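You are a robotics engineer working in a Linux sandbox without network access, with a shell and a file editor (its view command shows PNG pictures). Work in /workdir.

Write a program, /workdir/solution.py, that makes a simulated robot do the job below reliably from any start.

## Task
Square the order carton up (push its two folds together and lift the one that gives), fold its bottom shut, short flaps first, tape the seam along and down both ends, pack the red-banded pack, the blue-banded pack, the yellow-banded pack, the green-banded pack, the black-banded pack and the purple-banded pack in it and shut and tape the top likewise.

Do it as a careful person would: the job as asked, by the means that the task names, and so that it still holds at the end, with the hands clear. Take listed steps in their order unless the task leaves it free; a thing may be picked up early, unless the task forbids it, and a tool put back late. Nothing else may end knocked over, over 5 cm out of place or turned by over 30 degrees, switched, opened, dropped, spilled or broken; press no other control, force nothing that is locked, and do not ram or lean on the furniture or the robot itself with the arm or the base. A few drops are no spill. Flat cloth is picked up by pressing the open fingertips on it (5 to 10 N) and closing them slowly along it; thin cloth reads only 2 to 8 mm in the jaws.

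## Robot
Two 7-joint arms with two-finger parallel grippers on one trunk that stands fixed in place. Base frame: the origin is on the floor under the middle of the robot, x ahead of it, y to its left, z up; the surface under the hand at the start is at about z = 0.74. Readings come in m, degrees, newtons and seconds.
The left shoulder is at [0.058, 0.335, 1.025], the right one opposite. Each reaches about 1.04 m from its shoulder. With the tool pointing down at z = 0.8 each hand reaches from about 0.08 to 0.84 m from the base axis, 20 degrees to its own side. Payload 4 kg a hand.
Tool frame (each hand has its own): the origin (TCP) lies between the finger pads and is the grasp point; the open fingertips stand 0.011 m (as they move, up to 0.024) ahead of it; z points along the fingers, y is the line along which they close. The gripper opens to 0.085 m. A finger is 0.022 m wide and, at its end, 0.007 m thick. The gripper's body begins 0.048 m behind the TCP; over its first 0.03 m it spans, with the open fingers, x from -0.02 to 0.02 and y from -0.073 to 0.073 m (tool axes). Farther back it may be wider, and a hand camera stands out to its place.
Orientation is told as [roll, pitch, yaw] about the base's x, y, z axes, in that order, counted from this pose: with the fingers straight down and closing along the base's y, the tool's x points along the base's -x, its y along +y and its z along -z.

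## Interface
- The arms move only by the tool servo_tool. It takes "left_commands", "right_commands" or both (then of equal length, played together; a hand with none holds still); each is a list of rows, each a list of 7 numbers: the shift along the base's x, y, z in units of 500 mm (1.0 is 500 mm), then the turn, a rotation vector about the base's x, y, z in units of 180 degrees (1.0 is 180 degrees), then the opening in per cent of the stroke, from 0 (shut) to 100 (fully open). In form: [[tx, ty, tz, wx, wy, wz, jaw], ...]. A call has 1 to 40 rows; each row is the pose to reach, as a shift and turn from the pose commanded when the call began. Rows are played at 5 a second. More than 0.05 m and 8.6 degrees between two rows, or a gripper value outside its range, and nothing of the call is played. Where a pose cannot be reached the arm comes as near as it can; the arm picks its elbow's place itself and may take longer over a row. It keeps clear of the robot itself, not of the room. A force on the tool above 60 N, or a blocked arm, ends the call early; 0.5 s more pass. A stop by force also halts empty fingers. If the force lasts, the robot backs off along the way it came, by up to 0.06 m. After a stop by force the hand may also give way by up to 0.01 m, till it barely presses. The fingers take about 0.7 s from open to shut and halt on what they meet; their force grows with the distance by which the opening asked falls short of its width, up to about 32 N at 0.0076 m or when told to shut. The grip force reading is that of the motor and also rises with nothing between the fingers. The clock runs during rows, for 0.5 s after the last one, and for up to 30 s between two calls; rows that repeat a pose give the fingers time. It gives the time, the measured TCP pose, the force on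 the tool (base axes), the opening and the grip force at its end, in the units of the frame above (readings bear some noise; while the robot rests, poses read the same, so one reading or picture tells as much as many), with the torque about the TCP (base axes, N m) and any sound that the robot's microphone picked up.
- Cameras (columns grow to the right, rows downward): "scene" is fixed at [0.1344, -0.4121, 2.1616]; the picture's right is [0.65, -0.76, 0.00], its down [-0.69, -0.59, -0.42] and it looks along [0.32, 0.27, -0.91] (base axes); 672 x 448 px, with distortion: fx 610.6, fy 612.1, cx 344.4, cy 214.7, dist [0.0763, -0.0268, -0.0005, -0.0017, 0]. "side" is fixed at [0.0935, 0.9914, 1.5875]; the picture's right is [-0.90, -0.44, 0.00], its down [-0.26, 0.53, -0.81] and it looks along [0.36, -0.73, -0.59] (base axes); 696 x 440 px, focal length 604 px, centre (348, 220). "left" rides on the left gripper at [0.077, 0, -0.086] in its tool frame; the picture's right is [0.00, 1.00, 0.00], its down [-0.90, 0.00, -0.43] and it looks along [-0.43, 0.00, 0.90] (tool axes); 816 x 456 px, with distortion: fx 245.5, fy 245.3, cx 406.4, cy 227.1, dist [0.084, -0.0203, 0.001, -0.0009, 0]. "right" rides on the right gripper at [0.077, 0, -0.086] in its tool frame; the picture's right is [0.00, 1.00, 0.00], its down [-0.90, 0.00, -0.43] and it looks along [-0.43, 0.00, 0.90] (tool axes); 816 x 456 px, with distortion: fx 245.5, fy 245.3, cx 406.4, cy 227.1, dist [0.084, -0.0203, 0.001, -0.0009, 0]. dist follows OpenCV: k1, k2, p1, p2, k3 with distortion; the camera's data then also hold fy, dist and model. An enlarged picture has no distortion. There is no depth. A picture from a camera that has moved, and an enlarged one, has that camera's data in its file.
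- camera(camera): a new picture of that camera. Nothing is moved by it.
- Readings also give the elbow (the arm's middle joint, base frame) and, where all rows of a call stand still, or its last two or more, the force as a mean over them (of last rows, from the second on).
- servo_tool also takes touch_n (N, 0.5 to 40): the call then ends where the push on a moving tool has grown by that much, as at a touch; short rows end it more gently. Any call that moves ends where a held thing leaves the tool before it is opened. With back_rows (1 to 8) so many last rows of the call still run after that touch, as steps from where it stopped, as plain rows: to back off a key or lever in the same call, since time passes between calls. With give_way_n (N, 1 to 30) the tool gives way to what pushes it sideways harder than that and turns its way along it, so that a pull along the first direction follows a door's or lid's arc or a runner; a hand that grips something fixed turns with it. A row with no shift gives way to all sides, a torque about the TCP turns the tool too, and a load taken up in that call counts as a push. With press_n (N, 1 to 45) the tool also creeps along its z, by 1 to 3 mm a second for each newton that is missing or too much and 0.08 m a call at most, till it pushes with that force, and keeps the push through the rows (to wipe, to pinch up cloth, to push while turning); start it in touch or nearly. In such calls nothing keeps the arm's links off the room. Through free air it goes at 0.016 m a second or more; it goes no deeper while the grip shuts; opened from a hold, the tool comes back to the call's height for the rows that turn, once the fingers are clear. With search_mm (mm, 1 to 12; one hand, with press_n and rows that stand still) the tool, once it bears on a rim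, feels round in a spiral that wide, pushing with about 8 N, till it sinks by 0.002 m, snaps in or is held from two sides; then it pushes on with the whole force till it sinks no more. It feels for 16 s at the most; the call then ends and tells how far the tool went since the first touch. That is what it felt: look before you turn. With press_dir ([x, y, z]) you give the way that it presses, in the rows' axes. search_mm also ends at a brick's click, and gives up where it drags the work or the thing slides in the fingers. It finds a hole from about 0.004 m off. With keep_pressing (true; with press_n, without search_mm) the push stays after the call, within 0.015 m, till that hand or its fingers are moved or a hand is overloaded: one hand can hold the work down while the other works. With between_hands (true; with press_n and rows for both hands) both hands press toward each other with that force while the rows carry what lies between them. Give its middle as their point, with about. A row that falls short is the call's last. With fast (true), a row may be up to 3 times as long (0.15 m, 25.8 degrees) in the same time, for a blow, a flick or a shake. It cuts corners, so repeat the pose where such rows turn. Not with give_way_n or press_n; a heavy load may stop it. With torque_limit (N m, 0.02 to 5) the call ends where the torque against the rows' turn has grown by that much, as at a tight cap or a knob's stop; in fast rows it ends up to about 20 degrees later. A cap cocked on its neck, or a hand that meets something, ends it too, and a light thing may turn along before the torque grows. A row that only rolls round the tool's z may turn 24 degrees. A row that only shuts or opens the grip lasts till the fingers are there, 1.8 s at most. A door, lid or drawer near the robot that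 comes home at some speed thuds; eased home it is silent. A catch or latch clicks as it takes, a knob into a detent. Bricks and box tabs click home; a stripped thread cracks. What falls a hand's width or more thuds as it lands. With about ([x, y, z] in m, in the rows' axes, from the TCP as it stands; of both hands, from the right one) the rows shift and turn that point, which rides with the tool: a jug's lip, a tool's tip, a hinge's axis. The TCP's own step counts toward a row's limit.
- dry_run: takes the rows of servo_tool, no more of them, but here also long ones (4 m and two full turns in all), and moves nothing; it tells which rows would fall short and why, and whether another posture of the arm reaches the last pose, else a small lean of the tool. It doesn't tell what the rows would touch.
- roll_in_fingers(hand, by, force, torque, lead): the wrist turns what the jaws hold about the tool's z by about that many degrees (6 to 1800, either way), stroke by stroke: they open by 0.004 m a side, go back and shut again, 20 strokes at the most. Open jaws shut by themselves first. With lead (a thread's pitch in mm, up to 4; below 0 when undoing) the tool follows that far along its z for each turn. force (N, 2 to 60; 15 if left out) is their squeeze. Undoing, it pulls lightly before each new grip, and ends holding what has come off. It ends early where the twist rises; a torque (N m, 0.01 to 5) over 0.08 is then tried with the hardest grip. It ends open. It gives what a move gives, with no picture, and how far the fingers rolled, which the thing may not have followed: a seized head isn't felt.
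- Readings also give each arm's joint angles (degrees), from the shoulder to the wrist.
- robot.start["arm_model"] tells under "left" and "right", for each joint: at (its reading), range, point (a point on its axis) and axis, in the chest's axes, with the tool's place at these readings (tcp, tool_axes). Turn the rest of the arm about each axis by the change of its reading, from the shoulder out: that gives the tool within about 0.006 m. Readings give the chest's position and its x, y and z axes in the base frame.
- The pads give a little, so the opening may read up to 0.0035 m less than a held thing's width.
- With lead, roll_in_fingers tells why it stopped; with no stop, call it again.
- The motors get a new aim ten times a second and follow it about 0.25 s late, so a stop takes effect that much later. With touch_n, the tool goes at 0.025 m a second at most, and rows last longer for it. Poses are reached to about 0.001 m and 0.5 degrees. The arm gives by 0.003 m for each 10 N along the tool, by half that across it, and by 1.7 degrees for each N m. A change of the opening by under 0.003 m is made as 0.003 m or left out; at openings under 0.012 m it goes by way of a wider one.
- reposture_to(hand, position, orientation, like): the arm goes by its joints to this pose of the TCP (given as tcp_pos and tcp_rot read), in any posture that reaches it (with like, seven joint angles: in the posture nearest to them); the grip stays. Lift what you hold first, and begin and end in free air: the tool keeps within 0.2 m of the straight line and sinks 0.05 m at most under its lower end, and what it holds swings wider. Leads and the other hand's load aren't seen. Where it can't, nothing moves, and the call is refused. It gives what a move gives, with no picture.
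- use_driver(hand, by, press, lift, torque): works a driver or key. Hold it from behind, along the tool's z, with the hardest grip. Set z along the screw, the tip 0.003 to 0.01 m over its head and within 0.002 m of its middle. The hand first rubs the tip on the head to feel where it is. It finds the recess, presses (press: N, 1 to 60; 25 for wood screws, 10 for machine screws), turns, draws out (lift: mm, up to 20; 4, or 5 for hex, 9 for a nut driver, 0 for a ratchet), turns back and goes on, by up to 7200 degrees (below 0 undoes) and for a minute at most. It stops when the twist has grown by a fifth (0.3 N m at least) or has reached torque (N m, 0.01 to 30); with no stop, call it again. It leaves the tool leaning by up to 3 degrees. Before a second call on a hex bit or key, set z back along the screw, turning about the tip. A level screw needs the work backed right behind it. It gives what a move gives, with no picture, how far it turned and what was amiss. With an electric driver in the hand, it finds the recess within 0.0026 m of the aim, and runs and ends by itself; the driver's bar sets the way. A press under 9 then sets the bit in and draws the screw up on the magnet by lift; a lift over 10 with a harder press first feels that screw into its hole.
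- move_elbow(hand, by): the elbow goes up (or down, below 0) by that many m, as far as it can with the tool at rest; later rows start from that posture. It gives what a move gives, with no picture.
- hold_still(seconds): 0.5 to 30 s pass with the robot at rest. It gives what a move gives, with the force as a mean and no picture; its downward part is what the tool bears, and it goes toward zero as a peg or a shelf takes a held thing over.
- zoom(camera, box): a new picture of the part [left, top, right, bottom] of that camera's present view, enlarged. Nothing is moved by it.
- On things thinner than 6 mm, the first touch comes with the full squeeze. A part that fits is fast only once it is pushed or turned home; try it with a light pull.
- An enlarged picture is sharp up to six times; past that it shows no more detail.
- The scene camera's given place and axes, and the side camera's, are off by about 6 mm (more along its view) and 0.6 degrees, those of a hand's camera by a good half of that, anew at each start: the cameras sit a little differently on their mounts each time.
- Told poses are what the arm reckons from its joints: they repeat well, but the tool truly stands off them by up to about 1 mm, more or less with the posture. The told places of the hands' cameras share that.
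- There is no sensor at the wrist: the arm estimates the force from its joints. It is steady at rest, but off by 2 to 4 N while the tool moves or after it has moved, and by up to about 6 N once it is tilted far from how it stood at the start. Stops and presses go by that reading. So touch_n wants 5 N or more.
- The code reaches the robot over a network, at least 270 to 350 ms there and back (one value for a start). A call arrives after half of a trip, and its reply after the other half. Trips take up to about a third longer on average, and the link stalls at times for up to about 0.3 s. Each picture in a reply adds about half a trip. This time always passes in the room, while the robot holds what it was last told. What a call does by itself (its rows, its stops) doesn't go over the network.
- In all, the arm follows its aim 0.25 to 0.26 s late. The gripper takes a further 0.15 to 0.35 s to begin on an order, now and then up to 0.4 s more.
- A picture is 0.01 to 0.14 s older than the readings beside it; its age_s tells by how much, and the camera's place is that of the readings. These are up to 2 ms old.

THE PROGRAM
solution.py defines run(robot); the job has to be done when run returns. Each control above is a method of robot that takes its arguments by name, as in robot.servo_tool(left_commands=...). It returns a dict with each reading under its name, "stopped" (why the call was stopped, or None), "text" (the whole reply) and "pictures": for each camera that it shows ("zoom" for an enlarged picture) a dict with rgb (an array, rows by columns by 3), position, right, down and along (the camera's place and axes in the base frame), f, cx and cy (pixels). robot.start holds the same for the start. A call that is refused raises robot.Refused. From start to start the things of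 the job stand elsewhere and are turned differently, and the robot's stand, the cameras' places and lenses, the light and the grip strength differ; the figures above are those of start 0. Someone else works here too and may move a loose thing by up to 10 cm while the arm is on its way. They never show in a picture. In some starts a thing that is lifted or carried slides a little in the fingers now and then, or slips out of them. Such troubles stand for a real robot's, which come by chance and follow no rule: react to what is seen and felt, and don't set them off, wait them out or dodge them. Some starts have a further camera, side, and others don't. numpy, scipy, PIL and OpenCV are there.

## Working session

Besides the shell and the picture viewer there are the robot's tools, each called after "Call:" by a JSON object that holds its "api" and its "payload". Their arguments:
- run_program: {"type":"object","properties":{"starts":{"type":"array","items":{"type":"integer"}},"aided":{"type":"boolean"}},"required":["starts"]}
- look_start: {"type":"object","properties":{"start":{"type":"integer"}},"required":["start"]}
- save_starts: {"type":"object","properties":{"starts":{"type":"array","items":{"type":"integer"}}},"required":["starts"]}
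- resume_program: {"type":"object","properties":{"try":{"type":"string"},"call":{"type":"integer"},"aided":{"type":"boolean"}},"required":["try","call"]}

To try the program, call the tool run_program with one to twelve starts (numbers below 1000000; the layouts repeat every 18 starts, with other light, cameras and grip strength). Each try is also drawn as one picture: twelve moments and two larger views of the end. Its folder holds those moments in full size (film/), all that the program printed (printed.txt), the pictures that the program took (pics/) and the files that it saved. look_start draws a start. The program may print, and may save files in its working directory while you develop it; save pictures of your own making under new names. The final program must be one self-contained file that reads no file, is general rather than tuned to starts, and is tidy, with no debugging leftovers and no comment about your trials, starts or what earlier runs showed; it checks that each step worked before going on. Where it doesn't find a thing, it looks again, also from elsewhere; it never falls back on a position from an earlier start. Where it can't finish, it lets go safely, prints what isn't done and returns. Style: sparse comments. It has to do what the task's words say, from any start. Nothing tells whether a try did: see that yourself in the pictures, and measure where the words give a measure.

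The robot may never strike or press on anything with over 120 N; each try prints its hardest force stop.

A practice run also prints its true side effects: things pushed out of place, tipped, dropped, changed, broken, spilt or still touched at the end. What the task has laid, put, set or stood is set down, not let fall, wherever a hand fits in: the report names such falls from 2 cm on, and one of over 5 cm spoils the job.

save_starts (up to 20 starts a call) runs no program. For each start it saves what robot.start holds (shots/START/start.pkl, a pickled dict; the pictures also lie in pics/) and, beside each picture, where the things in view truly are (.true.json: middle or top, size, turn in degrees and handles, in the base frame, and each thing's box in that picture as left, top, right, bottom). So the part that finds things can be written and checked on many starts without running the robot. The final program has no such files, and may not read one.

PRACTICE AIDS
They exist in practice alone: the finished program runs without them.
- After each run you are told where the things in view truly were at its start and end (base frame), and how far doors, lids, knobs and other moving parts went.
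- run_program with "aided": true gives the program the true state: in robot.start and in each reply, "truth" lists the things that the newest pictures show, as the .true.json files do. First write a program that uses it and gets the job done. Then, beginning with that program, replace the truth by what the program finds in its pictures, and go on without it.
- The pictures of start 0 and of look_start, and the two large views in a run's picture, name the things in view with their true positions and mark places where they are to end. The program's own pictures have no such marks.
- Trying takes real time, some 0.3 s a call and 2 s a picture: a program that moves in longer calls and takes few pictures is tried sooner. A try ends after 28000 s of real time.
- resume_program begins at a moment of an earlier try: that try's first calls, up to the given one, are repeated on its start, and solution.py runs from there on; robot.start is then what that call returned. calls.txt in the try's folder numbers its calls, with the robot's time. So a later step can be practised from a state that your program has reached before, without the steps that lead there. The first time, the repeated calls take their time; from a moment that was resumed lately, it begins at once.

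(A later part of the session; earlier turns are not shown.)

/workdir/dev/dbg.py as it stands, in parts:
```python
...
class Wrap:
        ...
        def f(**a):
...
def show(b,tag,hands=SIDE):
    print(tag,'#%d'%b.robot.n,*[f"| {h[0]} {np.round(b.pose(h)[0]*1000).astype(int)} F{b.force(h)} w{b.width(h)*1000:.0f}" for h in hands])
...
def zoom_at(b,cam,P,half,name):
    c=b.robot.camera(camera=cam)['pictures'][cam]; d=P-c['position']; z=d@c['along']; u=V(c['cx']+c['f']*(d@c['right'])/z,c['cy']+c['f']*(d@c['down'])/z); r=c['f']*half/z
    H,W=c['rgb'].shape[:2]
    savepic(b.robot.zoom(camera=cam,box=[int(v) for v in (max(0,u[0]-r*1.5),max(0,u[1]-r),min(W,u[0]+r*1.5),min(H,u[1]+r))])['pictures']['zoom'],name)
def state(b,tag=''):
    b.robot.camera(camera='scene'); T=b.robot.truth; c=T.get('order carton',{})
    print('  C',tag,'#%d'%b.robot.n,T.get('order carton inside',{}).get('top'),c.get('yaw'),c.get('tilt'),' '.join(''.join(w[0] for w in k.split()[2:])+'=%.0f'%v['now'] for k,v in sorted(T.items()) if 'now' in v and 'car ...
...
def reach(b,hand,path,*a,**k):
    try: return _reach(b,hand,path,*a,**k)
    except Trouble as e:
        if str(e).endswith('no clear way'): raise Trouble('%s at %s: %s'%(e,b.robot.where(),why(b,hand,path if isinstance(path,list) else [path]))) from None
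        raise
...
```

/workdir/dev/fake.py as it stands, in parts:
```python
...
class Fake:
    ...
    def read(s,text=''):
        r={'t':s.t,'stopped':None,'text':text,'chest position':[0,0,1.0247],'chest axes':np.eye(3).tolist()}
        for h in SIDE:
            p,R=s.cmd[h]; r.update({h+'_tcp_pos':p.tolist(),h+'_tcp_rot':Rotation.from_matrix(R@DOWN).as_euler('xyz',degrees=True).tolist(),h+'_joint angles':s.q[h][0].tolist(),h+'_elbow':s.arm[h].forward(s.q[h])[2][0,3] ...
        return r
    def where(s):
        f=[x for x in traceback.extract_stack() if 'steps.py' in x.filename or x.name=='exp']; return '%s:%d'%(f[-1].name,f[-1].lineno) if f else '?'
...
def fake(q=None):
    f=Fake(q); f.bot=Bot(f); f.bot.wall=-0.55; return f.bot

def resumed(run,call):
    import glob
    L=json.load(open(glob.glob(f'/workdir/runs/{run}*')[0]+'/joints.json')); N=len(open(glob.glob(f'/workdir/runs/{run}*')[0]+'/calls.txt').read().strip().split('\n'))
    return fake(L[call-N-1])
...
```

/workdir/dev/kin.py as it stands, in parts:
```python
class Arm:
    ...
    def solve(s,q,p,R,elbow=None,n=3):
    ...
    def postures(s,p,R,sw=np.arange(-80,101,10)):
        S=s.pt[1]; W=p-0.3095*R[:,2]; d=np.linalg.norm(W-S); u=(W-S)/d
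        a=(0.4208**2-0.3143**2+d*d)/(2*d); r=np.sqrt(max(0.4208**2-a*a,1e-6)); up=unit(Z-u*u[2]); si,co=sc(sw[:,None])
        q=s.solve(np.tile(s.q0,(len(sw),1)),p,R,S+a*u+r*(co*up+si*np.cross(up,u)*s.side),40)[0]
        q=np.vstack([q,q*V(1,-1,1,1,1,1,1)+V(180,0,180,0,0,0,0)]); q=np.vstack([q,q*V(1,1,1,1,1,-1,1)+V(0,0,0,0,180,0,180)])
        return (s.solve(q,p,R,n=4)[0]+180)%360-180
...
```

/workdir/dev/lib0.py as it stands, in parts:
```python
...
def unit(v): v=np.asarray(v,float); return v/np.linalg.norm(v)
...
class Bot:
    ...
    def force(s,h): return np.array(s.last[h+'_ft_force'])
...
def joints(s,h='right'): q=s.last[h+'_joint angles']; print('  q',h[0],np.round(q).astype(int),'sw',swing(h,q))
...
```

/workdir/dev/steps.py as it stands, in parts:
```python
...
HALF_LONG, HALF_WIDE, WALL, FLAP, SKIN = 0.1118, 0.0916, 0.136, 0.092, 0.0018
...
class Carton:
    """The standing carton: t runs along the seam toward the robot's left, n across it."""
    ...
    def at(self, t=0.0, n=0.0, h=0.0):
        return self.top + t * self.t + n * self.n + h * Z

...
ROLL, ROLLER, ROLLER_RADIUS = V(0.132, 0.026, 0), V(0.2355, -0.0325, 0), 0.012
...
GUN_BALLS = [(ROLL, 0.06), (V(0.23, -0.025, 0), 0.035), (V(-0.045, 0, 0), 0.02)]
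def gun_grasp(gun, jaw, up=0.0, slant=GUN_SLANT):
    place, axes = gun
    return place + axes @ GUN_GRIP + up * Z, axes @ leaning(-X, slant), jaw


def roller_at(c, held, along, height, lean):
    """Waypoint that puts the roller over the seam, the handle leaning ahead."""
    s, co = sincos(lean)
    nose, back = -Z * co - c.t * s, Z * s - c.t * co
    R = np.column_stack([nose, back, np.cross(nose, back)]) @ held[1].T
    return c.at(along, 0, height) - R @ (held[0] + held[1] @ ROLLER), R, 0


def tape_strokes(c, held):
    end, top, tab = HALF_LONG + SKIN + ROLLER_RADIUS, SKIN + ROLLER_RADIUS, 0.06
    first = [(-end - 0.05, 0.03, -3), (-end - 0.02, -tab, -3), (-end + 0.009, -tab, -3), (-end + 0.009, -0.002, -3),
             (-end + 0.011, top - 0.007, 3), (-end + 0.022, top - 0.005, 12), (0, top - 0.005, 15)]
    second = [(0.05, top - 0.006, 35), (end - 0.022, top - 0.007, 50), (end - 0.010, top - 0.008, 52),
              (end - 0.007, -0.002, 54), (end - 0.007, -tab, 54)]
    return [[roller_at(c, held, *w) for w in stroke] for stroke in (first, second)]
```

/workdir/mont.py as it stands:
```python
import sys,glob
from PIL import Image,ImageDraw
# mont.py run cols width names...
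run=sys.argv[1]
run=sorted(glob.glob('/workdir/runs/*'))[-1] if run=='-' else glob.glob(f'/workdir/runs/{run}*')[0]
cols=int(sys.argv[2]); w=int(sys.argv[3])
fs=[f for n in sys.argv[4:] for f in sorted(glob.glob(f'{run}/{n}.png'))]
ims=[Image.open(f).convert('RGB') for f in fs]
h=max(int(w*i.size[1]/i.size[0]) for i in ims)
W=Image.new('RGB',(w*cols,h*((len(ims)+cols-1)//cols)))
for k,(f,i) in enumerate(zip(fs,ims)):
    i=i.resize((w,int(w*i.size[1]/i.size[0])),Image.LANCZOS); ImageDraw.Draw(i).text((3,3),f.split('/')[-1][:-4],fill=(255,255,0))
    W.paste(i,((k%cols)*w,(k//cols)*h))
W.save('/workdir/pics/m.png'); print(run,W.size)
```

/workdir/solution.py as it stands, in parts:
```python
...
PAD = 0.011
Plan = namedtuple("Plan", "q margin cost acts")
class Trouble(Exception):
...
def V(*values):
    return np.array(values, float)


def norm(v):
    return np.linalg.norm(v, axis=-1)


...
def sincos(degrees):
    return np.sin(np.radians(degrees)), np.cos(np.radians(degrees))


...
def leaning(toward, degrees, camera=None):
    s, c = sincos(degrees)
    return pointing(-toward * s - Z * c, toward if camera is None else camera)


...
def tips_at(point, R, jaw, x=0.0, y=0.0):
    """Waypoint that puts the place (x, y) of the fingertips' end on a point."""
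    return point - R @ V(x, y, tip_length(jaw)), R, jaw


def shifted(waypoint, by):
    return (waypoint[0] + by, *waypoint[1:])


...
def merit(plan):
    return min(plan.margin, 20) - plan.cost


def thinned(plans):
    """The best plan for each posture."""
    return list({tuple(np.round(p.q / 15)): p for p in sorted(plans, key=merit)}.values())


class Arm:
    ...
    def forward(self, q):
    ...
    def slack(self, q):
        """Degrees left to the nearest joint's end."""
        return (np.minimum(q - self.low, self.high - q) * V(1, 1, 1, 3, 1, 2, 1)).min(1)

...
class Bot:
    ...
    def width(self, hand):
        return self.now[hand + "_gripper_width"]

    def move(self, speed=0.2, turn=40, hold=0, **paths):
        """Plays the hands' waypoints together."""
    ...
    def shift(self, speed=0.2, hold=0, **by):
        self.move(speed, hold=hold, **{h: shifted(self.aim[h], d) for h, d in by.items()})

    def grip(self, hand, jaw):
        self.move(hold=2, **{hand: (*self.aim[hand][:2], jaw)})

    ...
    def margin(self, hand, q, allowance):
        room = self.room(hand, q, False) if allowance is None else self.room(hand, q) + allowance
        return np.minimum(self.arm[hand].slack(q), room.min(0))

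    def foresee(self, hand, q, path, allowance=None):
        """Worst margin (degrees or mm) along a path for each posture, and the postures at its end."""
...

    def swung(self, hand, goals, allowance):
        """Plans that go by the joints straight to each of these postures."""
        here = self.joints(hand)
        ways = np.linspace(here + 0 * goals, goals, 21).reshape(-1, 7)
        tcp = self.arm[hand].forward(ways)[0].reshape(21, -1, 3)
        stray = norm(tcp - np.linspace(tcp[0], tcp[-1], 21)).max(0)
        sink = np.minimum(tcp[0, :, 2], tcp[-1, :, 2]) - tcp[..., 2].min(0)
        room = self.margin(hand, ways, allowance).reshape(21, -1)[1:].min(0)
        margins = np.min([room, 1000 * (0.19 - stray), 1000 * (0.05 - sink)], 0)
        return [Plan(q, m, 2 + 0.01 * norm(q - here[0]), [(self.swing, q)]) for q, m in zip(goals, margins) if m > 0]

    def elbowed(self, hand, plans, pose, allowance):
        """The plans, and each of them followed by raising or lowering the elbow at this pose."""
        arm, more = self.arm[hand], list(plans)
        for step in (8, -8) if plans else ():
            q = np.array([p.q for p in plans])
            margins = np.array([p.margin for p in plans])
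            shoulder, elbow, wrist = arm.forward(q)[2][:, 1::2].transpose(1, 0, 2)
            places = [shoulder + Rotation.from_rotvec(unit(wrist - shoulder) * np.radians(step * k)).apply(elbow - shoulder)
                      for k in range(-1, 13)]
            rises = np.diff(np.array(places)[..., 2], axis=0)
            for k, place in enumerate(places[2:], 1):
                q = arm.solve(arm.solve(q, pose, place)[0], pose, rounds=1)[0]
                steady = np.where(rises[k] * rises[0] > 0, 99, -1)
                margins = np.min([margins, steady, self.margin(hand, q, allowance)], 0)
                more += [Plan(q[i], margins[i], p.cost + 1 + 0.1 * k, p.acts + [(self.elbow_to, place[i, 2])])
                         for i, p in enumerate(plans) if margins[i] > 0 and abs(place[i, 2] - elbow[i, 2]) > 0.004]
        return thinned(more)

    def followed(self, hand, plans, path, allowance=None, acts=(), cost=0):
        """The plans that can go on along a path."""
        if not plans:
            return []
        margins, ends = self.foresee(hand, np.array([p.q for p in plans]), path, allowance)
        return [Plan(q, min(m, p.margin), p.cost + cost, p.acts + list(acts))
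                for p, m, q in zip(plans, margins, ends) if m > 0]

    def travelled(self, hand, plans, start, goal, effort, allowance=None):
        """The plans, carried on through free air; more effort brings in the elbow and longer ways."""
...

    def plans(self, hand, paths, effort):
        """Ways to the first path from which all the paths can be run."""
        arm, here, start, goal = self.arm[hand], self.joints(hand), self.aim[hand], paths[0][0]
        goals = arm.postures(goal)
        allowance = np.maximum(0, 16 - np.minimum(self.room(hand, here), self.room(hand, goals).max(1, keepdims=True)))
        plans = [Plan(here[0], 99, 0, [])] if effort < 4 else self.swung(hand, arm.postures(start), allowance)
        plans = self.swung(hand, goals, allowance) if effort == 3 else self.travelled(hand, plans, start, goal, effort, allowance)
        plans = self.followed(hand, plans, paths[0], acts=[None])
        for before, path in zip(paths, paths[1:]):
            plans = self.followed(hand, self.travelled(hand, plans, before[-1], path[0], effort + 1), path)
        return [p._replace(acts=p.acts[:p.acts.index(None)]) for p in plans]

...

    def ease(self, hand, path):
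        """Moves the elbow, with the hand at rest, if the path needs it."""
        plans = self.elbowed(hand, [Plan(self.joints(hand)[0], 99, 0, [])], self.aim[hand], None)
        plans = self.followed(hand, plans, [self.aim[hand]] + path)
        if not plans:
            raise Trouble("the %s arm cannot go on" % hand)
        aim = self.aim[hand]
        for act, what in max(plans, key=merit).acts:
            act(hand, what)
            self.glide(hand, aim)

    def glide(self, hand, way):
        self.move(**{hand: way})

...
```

Call:
{"api": "resume_program", "payload": {"try": "029_start0", "call": 107, "aided": true}}

```text
start 0: the program ran to its end; ended at 219 s after 17 calls; force stops 0; side effects: order carton back bottom is still touched; order carton front bottom is still touched; order gun is still touched; picture: runs/038_start0/film.png
truly, at the start (base frame, m): order carton middle [0.595, 0.02, 0.742], turned -90.0 degrees; red-banded pack middle [0.457, 0.276, 0.765], turned 0.0 degrees; order carton inside top [0.533, 0.02, 0.833], turned -90.0 degrees; blue-banded pack middle [0.542, 0.276, 0.765], turned 0.0 degrees; yellow-banded pack middle [0.627, 0.276, 0.765], turned 0.0 degrees; green-banded pack middle [0.712, 0.276, 0.765], turned 0.0 degrees; black-banded pack middle [0.515, -0.51, 0.765], turned 90.0 degrees; purple-banded pack middle [0.725, -0.51, 0.765], turned 90.0 degrees; order carton back bottom flap middle [0.481, -0.16, 0.752], turned to 0.0 degrees (shut 90.0, open 0.0); order carton back wall middle [0.595, -0.16, 0.752], turned to 178.0 degrees (shut 90.0, open 0.0); red tape gun middle [0.594, -0.374, 0.769], turned 0.0 degrees; order carton left bottom flap middle [0.485, 0.04, 0.749], turned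 to 0.0 degrees (shut 90.0, open 0.0); order carton left wall middle [0.595, 0.04, 0.749], turned to 2.0 degrees (shut 90.0, open 0.0); order carton front bottom flap middle [0.481, 0.02, 0.742], turned to 0.0 degrees (shut 90.0, open 0.0); order carton back top flap middle [0.709, -0.16, 0.752], turned to 0.0 degrees (shut 90.0, open 0.0); order carton left top flap middle [0.705, 0.04, 0.749], turned to 0.0 degrees (shut 90.0, open 0.0)
truly, at the end (base frame, m): order carton middle [0.536, -0.066, 0.899], turned -39.0 degrees; red-banded pack middle [0.457, 0.276, 0.765], turned 0.0 degrees; order carton inside top [0.594, 0.006, 0.961], turned -39.0 degrees; blue-banded pack middle [0.542, 0.276, 0.765], turned 0.0 degrees; yellow-banded pack middle [0.627, 0.276, 0.765], turned 0.0 degrees; green-banded pack middle [0.712, 0.276, 0.765], turned 0.0 degrees; black-banded pack middle [0.515, -0.51, 0.765], turned 90.0 degrees; purple-banded pack middle [0.725, -0.51, 0.765], turned 90.0 degrees; order carton left bottom flap middle [0.544, 0.045, 0.963], turned to 90.0 degrees (shut 90.0, open 0.0); red tape gun middle [0.604, -0.003, 1.131], turned -26.0 degrees; order carton left wall middle [0.51, 0.075, 0.899], turned to 88.4 degrees (shut 90.0, open 0.0); order carton front bottom flap middle [0.565, -0.03, 0.967], turned to 90.3 degrees (shut 90.0, open 0.0); order carton back bottom flap middle [0.627, 0.038, 0.967], turned to 90.3 degrees (shut 90.0, open 0.0); order carton back wall middle [0.656, 0.074, 0.899], turned to 91.6 degrees (shut 90.0, open 0.0); order carton right bottom flap middle [0.648, -0.037, 0.963], turned to 90.0 degrees (shut 90.0, open 0.0); order carton left top flap middle [0.51, 0.075, 0.789], turned to 0.0 degrees (shut 90.0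, open 0.0)
truly, parts that move: order carton back bottom flap turns from 90 (shut) to 0 (open) degrees: 0 at the start, 0 to 90.3 on the way, 90.3 at the end; order carton back wall turns from 90 (shut) to 0 (open) degrees: 178 at the start, 91.6 to 178 on the way, 91.6 at the end; order carton left bottom flap turns from 90 (shut) to 0 (open) degrees: 0 at the start, 0 to 90 on the way, 90 at the end; order carton left wall turns from 90 (shut) to 0 (open) degrees: 2 at the start, 2 to 88.4 on the way, 88.4 at the end; order carton front bottom flap turns from 90 (shut) to 0 (open) degrees: 0 at the start, 0 to 90.3 on the way, 90.3 at the end; order carton back top flap turns from 90 (shut) to 0 (open) degrees: 0 at the start, 0 to 0 on the way, 0 at the end; order carton left top flap turns from 90 (shut) to 0 (open) degrees: 0 at the start, 0 to 0 on the way, 0 at the end; order carton right bottom flap turns from 90 (shut) to 0 (open) degrees: 88.5 at the start, 88.5 to 90 on the way, 90 at the end
  elbow right -0.006 [   8   25   26  137 -140   31  -31]
  elbow right -0.011 [  18   28   40  138 -132   36  -40]
h1 #11 | l [521  63 982] F[ 1.5 -0.4 16.5] w87 | r [ 545 -392 1041] F[-0.6 -0.2 -4.5] w22
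  C  #14 [0.594, 0.005, 0.961] -39.0 90 bbf=90 fbf=90 ftf=2 lbf=90 lw=88 rbf=90
stick #15 | l [521  63 982] F[ 0.5  0.5 17.1] w87 | r [ 718 -102 1096] F[ 3.2 -2.9 -4. ] w22
mid #16 | l [522  63 982] F[ 1.4 -0.3 17.2] w87 | r [ 578   13 1174] F[ 0.9 -1.4  4.3] w22
  C  #17 [0.594, 0.006, 0.961] -39.0 90 bbf=90 fbf=90 ftf=2 lbf=90 lw=88 rbf=90
TROUBLE the right arm cannot go on [('exp', 617), ('ease', 392)]
```

```bash
cd /workdir && cat >> dev/fake.py <<'E'
def swing_of(A,q):
    S,E,W=A.forward(np.atleast_2d(q))[2][:,1::2].transpose(1,0,2); u=unit(W-S); up=unit(Z-u*u[:,2:]); e=E-S
    return np.degrees(np.arctan2((e*np.cross(up,u)).sum(1),(e*up).sum(1))),E
E
python3 - <<'E'
exec(open('dev/fake.py').read())
A=fake().arm['right']
for r in ('037','038'):
    L=json.load(open(f'runs/{r}_start0/joints.json')); last=None
    for i,l in enumerate(L):
        q=V(*l['right'])
        if last is None or abs(q-last).max()>2: print(r,i+1,q.round().astype(int),swing_of(A,q)[0].round())
        last=q
E
```

```text
037 1 [   4   25   22  137 -142   30  -29] [9.]
037 2 [  10   26   30  137 -137   32  -35] [13.]
037 4 [   9   52   30  139 -152   59  -26] [22.]
037 6 [   8    2   22  123  -42   15 -130] [1.]
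037 9 [  1  38  -2  45 -36  69  52] [-2.]
037 10 [  1  35  -5  66 -39  53  62] [-4.]
037 12 [  3  32  -6  72 -39  48  63] [-4.]
037 13 [33 11  2 90 -9 31 32] [0.]
038 1 [   6   25   24  137 -141   31  -30] [10.]
038 2 [   8   25   26  137 -140   31  -31] [11.]
038 5 [  18   28   40  138 -132   36  -40] [18.]
038 7 [  14   54   37  139 -149   61  -32] [28.]
038 9 [  19    2   34  123  -44   16 -128] [2.]
038 12 [  9  38  20  46 -53  74  58] [14.]
038 13 [ 13  35  19  67 -56  60  70] [11.]
038 15 [ 16  31  19  73 -55  55  71] [10.]
038 16 [ 53  11  27  90 -21  32  41] [7.]
```

```bash
cd /workdir && cat > dev/e2.py <<'E'
def exp(b):
    c=Carton((0.594,0.0055),51,0.967,0.07); b.things=[c]; t,n=c.t,c.n; b.wall=-0.6
    gun=(V(0.5,-0.392,0.769),np.eye(3))
    p,R,_=gun_grasp(gun,0); held=(R.T@(gun[0]-p),R.T@gun[1]); A,B=tape_strokes(c,held)
    b.load['right']=[(*(held[0]+held[1]@m),r) for m,r in GUN_BALLS]
    def h1(h): return tips_at(c.at(0.08,0,SKIN+h),leaning(t,30),100,-PAD)
    def h2(h): return tips_at(c.at(0.05,0.072,SKIN+h),leaning(unit(t+n),32),0,-PAD)
    over=[h1(0.02),h2(0.02)]
    def sh(tag): print(tag,b.heard,(b.force('right')@t).round(1),b.force('right')[2],b.width('right'),b.force('left'))
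    b.move(0.12,left=over); b.move(0.05,left=h2(-0.001)); show(b,'h2')
    g=lambda *a: roller_at(c,held,*a)
    b.move(0.05,25,right=[g(0.05,0.008,30),g(0.104,0.007,44)]); sh('edge')
    b.move(0.04,25,right=[g(0.116,0.006,46),g(0.1186,-0.002,47)]); sh('corner')
    b.move(0.04,25,right=[g(0.1186,-0.055,47)]); sh('down'); state(b)
    zoom_at(b,'side',c.at(0.11,0,-0.03),0.05,'s0')
    for lam in (42,37,32,27,22):
        s,co=sincos(lam); b.move(0.04,15,hold=2,right=g(0.1136+0.026*co-0.0115*s-0.005,-0.055,lam)); sh(lam)
    zoom_at(b,'side',c.at(0.11,0,-0.03),0.05,'s1')
    b.move(0.04,right=g(0.16,-0.055,22)); sh('off')
    zoom_at(b,'side',c.at(0.11,0,-0.03),0.05,'s2'); state(b)
E
dev/off dev/e2.py "resumed('037',121)"; ./mk2 < dev/e2.py
```

```text
{'arms': (70, 'exp:10'), 'hands': (-9, 'exp:17'), 'y': (-373, 'exp:12'), 'lim': (27, 'exp:10'), 'mast': (79, 'exp:14')} [] 23
```

Call:
{"api": "resume_program", "payload": {"try": "037_start0", "call": 120, "aided": true}}

```text
start 0: the program ran to its end; ended at 245 s after 21 calls; force stops 0; side effects: order carton back bottom is still touched; order gun is still touched; picture: runs/039_start0/film.png
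truly, at the start (base frame, m): order carton middle [0.595, 0.02, 0.742], turned -90.0 degrees; red-banded pack middle [0.457, 0.276, 0.765], turned 0.0 degrees; order carton inside top [0.533, 0.02, 0.833], turned -90.0 degrees; blue-banded pack middle [0.542, 0.276, 0.765], turned 0.0 degrees; yellow-banded pack middle [0.627, 0.276, 0.765], turned 0.0 degrees; green-banded pack middle [0.712, 0.276, 0.765], turned 0.0 degrees; black-banded pack middle [0.515, -0.51, 0.765], turned 90.0 degrees; purple-banded pack middle [0.725, -0.51, 0.765], turned 90.0 degrees; order carton back bottom flap middle [0.481, -0.16, 0.752], turned to 0.0 degrees (shut 90.0, open 0.0); order carton back wall middle [0.595, -0.16, 0.752], turned to 178.0 degrees (shut 90.0, open 0.0); red tape gun middle [0.594, -0.374, 0.769], turned 0.0 degrees; order carton left bottom flap middle [0.485, 0.04, 0.749], turned to 0.0 degrees (shut 90.0, open 0.0); order carton left wall middle [0.595, 0.04, 0.749], turned to 2.0 degrees (shut 90.0, open 0.0); order carton front bottom flap middle [0.481, 0.02, 0.742], turned to 0.0 degrees (shut 90.0, open 0.0); order carton back top flap middle [0.709, -0.16, 0.752], turned to 0.0 degrees (shut 90.0, open 0.0); order carton left top flap middle [0.705, 0.04, 0.749], turned to 0.0 degrees (shut 90.0, open 0.0)
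truly, at the end (base frame, m): order carton middle [0.546, -0.059, 0.899], turned -39.0 degrees; red-banded pack middle [0.457, 0.276, 0.765], turned 0.0 degrees; order carton inside top [0.604, 0.012, 0.961], turned -39.0 degrees; blue-banded pack middle [0.542, 0.276, 0.765], turned 0.0 degrees; yellow-banded pack middle [0.627, 0.276, 0.765], turned 0.0 degrees; green-banded pack middle [0.712, 0.276, 0.765], turned 0.0 degrees; black-banded pack middle [0.515, -0.51, 0.765], turned 90.0 degrees; purple-banded pack middle [0.725, -0.51, 0.765], turned 90.0 degrees; red tape gun middle [0.466, 0.112, 1.062], turned -34.0 degrees; order carton back bottom flap middle [0.637, 0.045, 0.967], turned to 90.2 degrees (shut 90.0, open 0.0); order carton left bottom flap middle [0.554, 0.052, 0.963], turned to 89.9 degrees (shut 90.0, open 0.0); order carton back wall middle [0.666, 0.08, 0.899], turned to 91.5 degrees (shut 90.0, open 0.0); order carton left wall middle [0.519, 0.082, 0.899], turned to 88.5 degrees (shut 90.0, open 0.0); order carton front bottom flap middle [0.575, -0.023, 0.967], turned to 90.2 degrees (shut 90.0, open 0.0); order carton right bottom flap middle [0.658, -0.03, 0.963], turned to 89.9 degrees (shut 90.0, open 0.0); order carton right wall middle [0.692, -0.06, 0.899], turned to 88.5 degrees (shut 90.0, open 0.0)
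truly, parts that move: order carton back bottom flap turns from 90 (shut) to 0 (open) degrees: 0 at the start, 0 to 90.3 on the way, 90.2 at the end; order carton back wall turns from 90 (shut) to 0 (open) degrees: 178 at the start, 91.5 to 178 on the way, 91.5 at the end; order carton left bottom flap turns from 90 (shut) to 0 (open) degrees: 0 at the start, 0 to 90 on the way, 89.9 at the end; order carton left wall turns from 90 (shut) to 0 (open) degrees: 2 at the start, 2 to 88.5 on the way, 88.5 at the end; order carton front bottom flap turns from 90 (shut) to 0 (open) degrees: 0 at the start, 0 to 90.3 on the way, 90.2 at the end; order carton back top flap turns from 90 (shut) to 0 (open) degrees: 0 at the start, 0 to 0 on the way, 0 at the end; order carton left top flap turns from 90 (shut) to 0 (open) degrees: 0 at the start, 0 to 0 on the way, 0 at the end; order carton right bottom flap turns from 90 (shut) to 0 (open) degrees: 88.5 at the start, 88.5 to 90 on the way, 89.9 at the end
  #1 servo ['stopped in row 5 (left hand): the held thing left the tool; the commanded pose is now the measured one']
  #2 servo ['stopped in row 3 (left hand): the held thing left the tool; the commanded pose is now the measured one']
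h2 #4 | l [599 115 994] F[-0.2  3.9 17.9] w0 | r [ 576   14 1174] F[-0.3  1.4 -3.4] w22
edge heard: rip, rip, rip 0.0 4.1 0.0221 [ 0.7  3.7 18.1]
corner heard: rip 5.0 -2.9 0.0221 [ 0.7  3.6 18.2]
down  3.8 -3.6 0.0221 [ 1.1  3.5 18.2]
  C  #8 [0.601, 0.014, 0.961] -40.0 90 bbf=90 fbf=90 lbf=90 lw=88 rbf=90
  #11 servo ['heard: snap']
42 heard: snap 3.9 -4.2 0.0221 [ 1.2  3.3 18. ]
37  4.9 -1.6 0.0221 [ 1.4  3.3 17.8]
32  6.7 -0.7 0.0221 [ 2.1  3.3 17.2]
27  8.0 -1.3 0.0221 [ 3.7  1.9 16.2]
22  8.7 1.2 0.0221 [ 3.9  1.7 16.1]
off  1.1 -3.9 0.0221 [ 3.4  1.9 16.4]
  C  #21 [0.604, 0.012, 0.961] -39.0 90 bbf=90 fbf=90 lbf=90 lw=88 rbf=90
```

```bash
cd /workdir && python3 mont.py - 3 520 s0 s1 s2
```

```text
/workdir/runs/039_start0 (1560, 328)
```

View /workdir/pics/m.png

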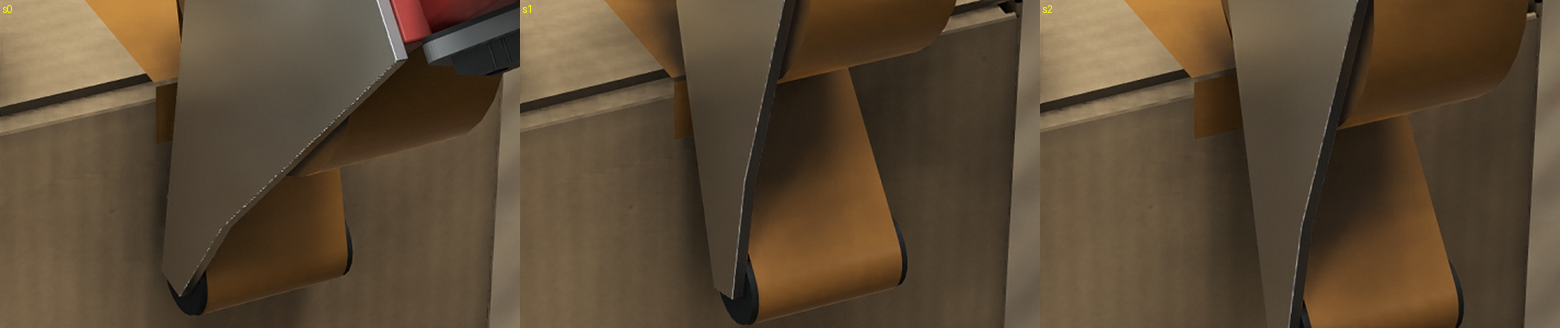

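```bash
cd /workdir
python3 - <<'E'
s=open('dev/core.py').read()
s=s.replace('''        """Degrees left to the nearest joint's end."""
        return (np.minimum(q - self.low, self.high - q) * V(1, 1, 1, 3, 1, 2, 1)).min(1)''','''        """Degrees left to the nearest joint's end; a straight shoulder or wrist counts as tight too."""
        ends = (np.minimum(q - self.low, self.high - q) * V(1, 1, 1, 3, 1, 2, 1)).min(1)
        return np.minimum(ends, 4 + 0.8 * abs(q[:, [1, 5]]).min(1))''')
open('dev/core.py','w').write(s)
s=open('dev/steps.py').read()
i=s.index("def tape_strokes")
s=s[:i]+'''def tape_strokes(c, held):
    end, top, tab = HALF_LONG + SKIN + ROLLER_RADIUS, SKIN + ROLLER_RADIUS, 0.064
    first = [(-end - 0.05, 0.03, -3), (-end - 0.02, -tab, -3), (-end + 0.009, -tab, -3), (-end + 0.009, -0.002, -3),
             (-end + 0.011, top - 0.007, 3), (-end + 0.022, top - 0.005, 12), (0, top - 0.005, 15)]
    second = [(0.05, top - 0.006, 35), (end - 0.022, top - 0.007, 50), (end - 0.010, top - 0.008, 55),
              (end - 0.007, -0.002, 57), (end - 0.007, -tab, 57)]
    cut = [(end - 0.007, -tab, 48), (end - 0.004, -tab, 40)]
    return [[roller_at(c, held, *w) for w in stroke] for stroke in (first, second, cut)]
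'''
open('dev/steps.py','w').write(s)
E
cat > dev/e1.py <<'E'
def exp(b):
    c=Carton((0.593,0.004),51,0.967,0.07); b.things=[c]; t,n=c.t,c.n; b.wall=-0.64
    gun=(V(0.5,-0.392,0.769),np.eye(3))
    def sh(tag): print(tag,b.heard,(b.force('right')@t).round(1),b.force('right')[2],b.width('right'),b.force('left'))
    p,R,_=gun_grasp(gun,0); held=(R.T@(gun[0]-p),R.T@gun[1]); A,B,C=tape_strokes(c,held)
    up=[gun_grasp(gun,0,0.1),shifted(gun_grasp(gun,0,0.22),V(0.04,0.03,0))]
    b.reach('right',[gun_grasp(gun,60,0.12),gun_grasp(gun,60)]+up,A,A[-1:]+B); b.move(0.1,right=gun_grasp(gun,60)); b.grip('right',0)
    b.load['right']=[(*(held[0]+held[1]@m),r) for m,r in GUN_BALLS]
    b.move(0.12,right=up)
    def h1(h,j=90): return tips_at(c.at(0.08,0,SKIN+h),leaning(t,30),j,-PAD)
    def h2(h): return tips_at(c.at(0.05,0.072,SKIN+h),leaning(unit(t+n),32),0,-PAD)
    over=[h1(0.005,100),h1(0.035,100),h2(0.035)]
    b.reach('left',[h1(0.09),h1(0)]+over+[h2(0)]); b.move(0.08,left=h1(-0.002)); c.reach=0
    b.reach('right',A,A[-1:]+B); b.move(0.1,right=A[1]); b.move(0.02,hold=2,right=A[2]); sh('stick'); b.move(0.05,25,right=A[3:]); sh('mid'); state(b)
    b.ease('right',B); sh('eased')
    b.move(0.12,left=over); state(b); b.move(0.05,left=h2(-0.001)); sh('h2'); state(b)
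    b.move(0.05,25,right=B[:2]); sh('edge'); b.move(0.04,25,right=B[2:]); sh('down'); state(b)
    zoom_at(b,'side',c.at(0.11,0,-0.03),0.06,'s0')
    for w in C: b.move(0.04,15,hold=2,right=w); sh('cut')
    b.move(0.06,right=[roller_at(c,held,0.16,-0.05,35),roller_at(c,held,0.16,0.05,20),shifted(roller_at(c,held,0.0,0.06,0),-0.1*n)]); sh('off')
    zoom_at(b,'side',c.at(0.11,0,-0.02),0.09,'s1')
    b.shift(0.1,left=0.1*Z+0.1*Y)
    b.reach('right',up[::-1]+[gun_grasp(gun,0)]); b.move(0.1,right=[up[0],gun_grasp(gun,0,0.02)]); b.move(0.03,right=gun_grasp(gun,0)); sh('laid'); b.load['right']=[]
    b.grip('right',60); b.move(right=gun_grasp(gun,60,0.12)); state(b)
    zoom_at(b,'scene',c.at(0,0,-0.04),0.15,'s2')
E
time dev/off dev/e1.py "resumed('029',108)"; ./mk2 < dev/e1.py
```

```text
{'arms': (64, 'exp:17'), 'hands': (-6, 'exp:17'), 'y': (-462, 'exp:7'), 'lim': (6, 'exp:20'), 'mast': (42, 'exp:17')} ['re:exp:7'] 83
real	0m10.889s
user	0m10.466s
sys	0m0.213s
```

```bash
cd /workdir && cat > dev/t3.py <<'E'
exec(open('dev/fake.py').read())
b=resumed('029',108); Ar=b.arm['right']
c=Carton((0.593,0.004),51,0.967,0.07); b.things=[c]; t,n=c.t,c.n; b.wall=-0.64
gun=(V(0.5,-0.392,0.769),np.eye(3))
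p,R,_=gun_grasp(gun,0); held=(R.T@(gun[0]-p),R.T@gun[1]); A,B,C=tape_strokes(c,held)
up=[gun_grasp(gun,0,0.1),shifted(gun_grasp(gun,0,0.22),V(0.04,0.03,0))]
P=[gun_grasp(gun,60,0.12),gun_grasp(gun,60)]+up
print(b.joints('right'))
q=Ar.postures(P[0]); q=q[q[:,1]>0]
m,e=b.foresee('right',q,P); m2,e2=b.foresee('right',e,P[-1:]+A); m3,e3=b.foresee('right',e2,A[-1:]+B); _,e0=b.foresee('right',q,P[:2])
for i in np.where(m>-10)[0]: print(swing_of(Ar,q[i])[0].round(),m[i].round(),m2[i].round(),m3[i].round(),e0[i].round().astype(int),swing_of(Ar,e0[i])[1][0,1].round(2),e[i].round().astype(int),swing_of(Ar,e2[i])[0].round())
for ef in range(5):
    pl=b.plans('right',[P,A,A[-1:]+B],ef)
    if pl: p=max(pl,key=merit); print(ef,round(p.margin),round(p.cost,1),[a[0].__name__ for a in p.acts])
E
python3 dev/t3.py
```

```text
[[  11.6    2.     1.5  108.6  -31.4   45.8 -121.8]]
[-20.] 5.0 5.0 -79.0 [-38  55 -34 138 169  50  38] -0.55 [-17  13 -13 122 142  -2  43] [15.]
[0.] -1.0 5.0 12.0 [ -8  48   7 139  16 -52 176] -0.38 [-22  13 -19 122  30   1 156] [-3.]
[20.] 13.0 13.0 -91.0 [ 16  55  40 140  33 -63 146] -0.24 [ 16  13  26 123  96 -11  87] [29.]
[30.] 15.0 17.0 -105.0 [ 22  60  50 140  37 -68 137] -0.2 [ 37  16  52 124  92 -19  89] [41.]
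[40.] 14.0 23.0 -97.0 [ 26  65  58 140  39 -73 130] -0.17 [ 50  23  73 124  90 -31  89] [51.]
[50.] 14.0 28.0 -104.0 [ 30  69  64 140  41 -78 124] -0.14 [ 54  34  88 124  88 -46  88] [58.]
[60.] 14.0 22.0 -87.0 [ 32  74  70 140  42 -83 119] -0.12 [ 54  44  98 124  86 -60  86] [66.]
[70.] 14.0 18.0 -67.0 [ 34  80  75 140  43 -88 113] -0.1 [ 53  54 105 124  84 -72  85] [73.]
[80.] 14.0 14.0 -71.0 [ 36  86  81 140  43 -93 106] -0.09 [ 50  62 112 124  81 -83  83] [79.]
[-20.] 5.0 -133.0 -183.0 [ -38   55  -34  138  -11  -50 -142] -0.55 [ -17   13  -13  122  -38    1 -137] [15.]
[-10.] 5.0 -146.0 -242.0 [ -25   50  -15  138    2  -49 -163] -0.47 [ -20   13  -16  122   -6    1 -169] [5.]
[0.] 5.0 -33.0 -72.0 [  -8   48    7  139 -164   52   -4] -0.38 [ -22   13  -19  122 -151   -1  -24] [-3.]
[20.] 13.0 -123.0 -149.0 [  16   55   40  140 -147   63  -34] -0.24 [ 16  13  26 124 -85  11 -92] [29.]
[30.] 15.0 -122.0 -136.0 [  22   60   50  140 -143   68  -43] -0.2 [ 37  16  52 124 -88  19 -90] [41.]
[40.] 14.0 -122.0 -130.0 [  26   65   57  140 -141   73  -50] -0.17 [ 50  23  73 124 -90  31 -91] [51.]
[50.] 14.0 -122.0 -127.0 [  30   69   64  140 -139   78  -56] -0.14 [ 54  34  88 124 -92  46 -92] [58.]
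[60.] 14.0 -122.0 -125.0 [  32   74   70  140 -138   83  -61] -0.12 [ 54  45  98 124 -94  60 -93] [66.]
[70.] 14.0 -123.0 -124.0 [  34   80   75  140 -137   88  -67] -0.1 [ 53  54 105 124 -96  72 -95] [73.]
[80.] 13.0 -123.0 -123.0 [  36   86   81  140 -137   93  -74] -0.09 [ 50  62 112 124 -99  83 -97] [79.]
1 6 1.4 ['glide', 'elbow_to']
2 6 1.4 ['glide', 'elbow_to']
3 7 3.7 ['swing']
4 6 3.4 ['swing', 'glide', 'elbow_to']
```

```bash
cd /workdir && python3 - <<'E'
s=open('dev/core.py').read()
s=s.replace('''        """Degrees left to the nearest joint's end; a straight shoulder or wrist counts as tight too."""
        ends = (np.minimum(q - self.low, self.high - q) * V(1, 1, 1, 3, 1, 2, 1)).min(1)
        return np.minimum(ends, 4 + 0.8 * abs(q[:, [1, 5]]).min(1))''','''        """Degrees left to the nearest joint's end."""
        return (np.minimum(q - self.low, self.high - q) * V(1, 1, 1, 3, 1, 2, 1)).min(1)''')
i=s.index("    def plans("); j=s.index("    def ease(")
s=s[:i]+'''    def onward(self, hand, plans, paths, effort):
        """The plans from which all the paths can be run, with the margin that is left for that."""
        plans = self.followed(hand, plans, paths[0], acts=[None])
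        for before, path in zip(paths, paths[1:]):
            plans = self.followed(hand, self.travelled(hand, plans, before[-1], path[0], effort + 1), path)
        return [p._replace(acts=p.acts[:p.acts.index(None)]) for p in plans]

    def plans(self, hand, paths, effort):
        """Ways to the first path; efforts 3 to 5 swing by the joints at the goal, at the start or all the way."""
        arm, here, start, goal = self.arm[hand], self.joints(hand), self.aim[hand], paths[0][0]
        goals = arm.postures(goal)
        allowance = np.maximum(0, 16 - np.minimum(self.room(hand, here), self.room(hand, goals).max(1, keepdims=True)))
        plans = [Plan(here[0], 99, 0, [])]
        if effort >= 4:
            plans = self.swung(hand, plans, arm.postures(start) if effort == 4 else goals, allowance)
        if effort < 5:
            plans = self.travelled(hand, plans, start, goal, effort, allowance)
        if effort == 3:
            plans = self.swung(hand, sorted(plans, key=merit)[-3:], goals, allowance)
        return self.onward(hand, plans, paths, effort)

    def reach(self, hand, *paths):
        """Goes through free air to the first path's start, in a posture that suits all the paths."""
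        paths = [p if isinstance(p, list) else [p] for p in paths]
        efforts = [0, 1, 2, 3, 4] if self.load[hand] else [0, 1, 2, 5, 3, 4]
        for _ in range(5):
            found = []
            for effort in efforts:
                if not any(p.margin > 9 for p, _ in found):
                    found += [(p, effort) for p in self.plans(hand, paths, effort)]
            if not found:
                break
            best, effort = max(found, key=lambda f: merit(f[0]))
            try:
                for act, what in best.acts:
                    act(hand, what)
            except self.robot.Refused:
                efforts.remove(effort)
                continue
            if best.acts[-1][0] != self.glide:
                self.glide(hand, paths[0][0])
            arrived = self.onward(hand, [Plan(self.joints(hand)[0], 99, 0, [])], paths, effort)
            if any(p.margin > min(7, best.margin / 2) for p in arrived):
                return
        raise Trouble("the %s arm finds no clear way" % hand)

'''+s[j:]
i=s.index("    def swung("); j=s.index("    def elbowed(")
s=s[:i]+'''    def swung(self, hand, plans, goals, allowance):
        """The plans, carried on by the joints straight to each of these postures."""
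        more = []
        for plan in plans:
            ways = np.linspace(plan.q + 0 * goals, goals, 21).reshape(-1, 7)
            tcp = self.arm[hand].forward(ways)[0].reshape(21, -1, 3)
            stray = norm(tcp - np.linspace(tcp[0], tcp[-1], 21)).max(0)
            sink = np.minimum(tcp[0, :, 2], tcp[-1, :, 2]) - tcp[..., 2].min(0)
            room = self.margin(hand, ways, allowance).reshape(21, -1).min(0)
            margins = np.min([room, 1000 * (0.19 - stray), 1000 * (0.05 - sink)], 0)
            more += [Plan(q, min(m, plan.margin), plan.cost + 2 + 0.01 * norm(q - plan.q), plan.acts + [(self.swing, q)])
                     for q, m in zip(goals, margins) if m > 0]
        return thinned(more)

'''+s[j:]
open('dev/core.py','w').write(s)
E
sed -i "s/b.reach('right',A,A\[-1:\]+B); b.move(0.1,right=A\[1\])/b.reach('right',[shifted(A[0],V(-0.1,-0.08,0.02))]+A,A[-1:]+B); b.move(0.1,right=A[:2])/; s/+up,A,A\[-1:\]+B)/+up)/; s/b.wall=-0.64/b.wall=-0.55/" dev/e1.py
time dev/off dev/e1.py "resumed('029',108)"; ./mk2 < dev/e1.py
```

```text
{'arms': (64, 'exp:17'), 'hands': (-6, 'exp:17'), 'y': (-462, 'exp:7'), 'lim': (15, 'exp:23'), 'mast': (33, 'exp:17')} ['r:exp:14', 're:exp:15'] 91
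real	0m6.574s
user	0m6.564s
sys	0m0.094s
```

Call:
{"api": "resume_program", "payload": {"try": "029_start0", "call": 107, "aided": true}}

```text
start 0: the program ran to its end; ended at 217 s after 16 calls; force stops 0; side effects: order carton back bottom is still touched; order carton front bottom is still touched; order gun is still touched; picture: runs/040_start0/film.png
truly, at the start (base frame, m): order carton middle [0.595, 0.02, 0.742], turned -90.0 degrees; red-banded pack middle [0.457, 0.276, 0.765], turned 0.0 degrees; order carton inside top [0.533, 0.02, 0.833], turned -90.0 degrees; blue-banded pack middle [0.542, 0.276, 0.765], turned 0.0 degrees; yellow-banded pack middle [0.627, 0.276, 0.765], turned 0.0 degrees; green-banded pack middle [0.712, 0.276, 0.765], turned 0.0 degrees; black-banded pack middle [0.515, -0.51, 0.765], turned 90.0 degrees; purple-banded pack middle [0.725, -0.51, 0.765], turned 90.0 degrees; order carton back bottom flap middle [0.481, -0.16, 0.752], turned to 0.0 degrees (shut 90.0, open 0.0); order carton back wall middle [0.595, -0.16, 0.752], turned to 178.0 degrees (shut 90.0, open 0.0); red tape gun middle [0.594, -0.374, 0.769], turned 0.0 degrees; order carton left bottom flap middle [0.485, 0.04, 0.749], turned to 0.0 degrees (shut 90.0, open 0.0); order carton left wall middle [0.595, 0.04, 0.749], turned to 2.0 degrees (shut 90.0, open 0.0); order carton front bottom flap middle [0.481, 0.02, 0.742], turned to 0.0 degrees (shut 90.0, open 0.0); order carton back top flap middle [0.709, -0.16, 0.752], turned to 0.0 degrees (shut 90.0, open 0.0); order carton left top flap middle [0.705, 0.04, 0.749], turned to 0.0 degrees (shut 90.0, open 0.0)
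truly, at the end (base frame, m): order carton middle [0.536, -0.067, 0.899], turned -39.0 degrees; red-banded pack middle [0.457, 0.276, 0.765], turned 0.0 degrees; order carton inside top [0.594, 0.004, 0.961], turned -39.0 degrees; blue-banded pack middle [0.542, 0.276, 0.765], turned 0.0 degrees; yellow-banded pack middle [0.627, 0.276, 0.765], turned 0.0 degrees; green-banded pack middle [0.712, 0.276, 0.765], turned 0.0 degrees; black-banded pack middle [0.515, -0.51, 0.765], turned 90.0 degrees; purple-banded pack middle [0.725, -0.51, 0.765], turned 90.0 degrees; order carton left bottom flap middle [0.544, 0.044, 0.963], turned to 90.0 degrees (shut 90.0, open 0.0); red tape gun middle [0.604, -0.001, 1.131], turned -24.0 degrees; order carton left wall middle [0.509, 0.074, 0.899], turned to 88.5 degrees (shut 90.0, open 0.0); order carton front bottom flap middle [0.564, -0.031, 0.967], turned to 90.3 degrees (shut 90.0, open 0.0); order carton back bottom flap middle [0.626, 0.037, 0.967], turned to 90.3 degrees (shut 90.0, open 0.0); order carton back wall middle [0.655, 0.073, 0.899], turned to 91.5 degrees (shut 90.0, open 0.0); order carton right bottom flap middle [0.647, -0.038, 0.963], turned to 90.0 degrees (shut 90.0, open 0.0); order carton left top flap middle [0.509, 0.074, 0.789], turned to 0.0 degrees (shut 90.0, open 0.0)
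truly, parts that move: order carton back bottom flap turns from 90 (shut) to 0 (open) degrees: 0 at the start, 0 to 90.3 on the way, 90.3 at the end; order carton back wall turns from 90 (shut) to 0 (open) degrees: 178 at the start, 91.5 to 178 on the way, 91.5 at the end; order carton left bottom flap turns from 90 (shut) to 0 (open) degrees: 0 at the start, 0 to 90 on the way, 90 at the end; order carton left wall turns from 90 (shut) to 0 (open) degrees: 2 at the start, 2 to 88.5 on the way, 88.5 at the end; order carton front bottom flap turns from 90 (shut) to 0 (open) degrees: 0 at the start, 0 to 90.3 on the way, 90.3 at the end; order carton back top flap turns from 90 (shut) to 0 (open) degrees: 0 at the start, 0 to 0 on the way, 0 at the end; order carton left top flap turns from 90 (shut) to 0 (open) degrees: 0 at the start, 0 to 0 on the way, 0 at the end; order carton right bottom flap turns from 90 (shut) to 0 (open) degrees: 88.5 at the start, 88.5 to 90 on the way, 90 at the end
  elbow right -0.01 [  15   27   38  137 -133   35  -39]
  elbow right -0.005 [  6  23  23  67 -52  76  69]
stick heard: rip -6.0 -3.0 0.0221 [ 1.2  1.  17.3]
mid heard: rip, rip, rip, rip -0.9 4.7 0.0221 [ 1.8 -0.4 14.7]
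  C  #16 [0.594, 0.004, 0.961] -39.0 90 bbf=90 fbf=90 ftf=2 lbf=90 lw=88 rbf=90
TROUBLE the right arm cannot go on [('exp', 633), ('ease', 405)]
```

```bash
cd /workdir && python3 - <<'E'
s=open('dev/core.py').read()
i=s.index("    def elbowed("); j=s.index("    def followed(")
s=s[:i]+'''    def elbowed(self, hand, plans, pose, allowance):
        """The plans, and each followed by raising or lowering the elbow, which stays on its side of the top."""
        arm, more = self.arm[hand], list(plans)
        for step in (8, -8) if plans else ():
            q = np.array([p.q for p in plans])
            margins = np.array([p.margin for p in plans])
            shoulder, elbow, wrist = arm.forward(q)[2][:, 1::2].transpose(1, 0, 2)
            across = unit(np.cross(wrist - shoulder, Z))
            aside = ((elbow - shoulder) * across).sum(1)
            for k in range(1, 11):
                place = shoulder + Rotation.from_rotvec(unit(wrist - shoulder) * np.radians(step * k)).apply(elbow - shoulder)
                q = arm.solve(arm.solve(q, pose, place)[0], pose, rounds=1)[0]
                sure = np.minimum(abs(aside), ((place - shoulder) * across).sum(1) * np.sign(aside)) > 0.015
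                margins = np.where(sure, np.minimum(margins, self.margin(hand, q, allowance)), -1)
                more += [Plan(q[i], margins[i], p.cost + 1 + 0.1 * k, p.acts + [(self.elbow_to, place[i, 2])])
                         for i, p in enumerate(plans) if margins[i] > 0]
        return thinned(more)

'''+s[j:]
open('dev/core.py','w').write(s)
E
time dev/off dev/e1.py "resumed('029',108)"; ./mk2 < dev/e1.py
```

```text
{'arms': (64, 'exp:17'), 'hands': (-6, 'exp:17'), 'y': (-462, 'exp:7'), 'lim': (15, 'exp:24'), 'mast': (65, 'exp:17')} ['r:exp:14', 're:exp:23'] 91
real	0m6.247s
user	0m6.067s
sys	0m0.169s
```

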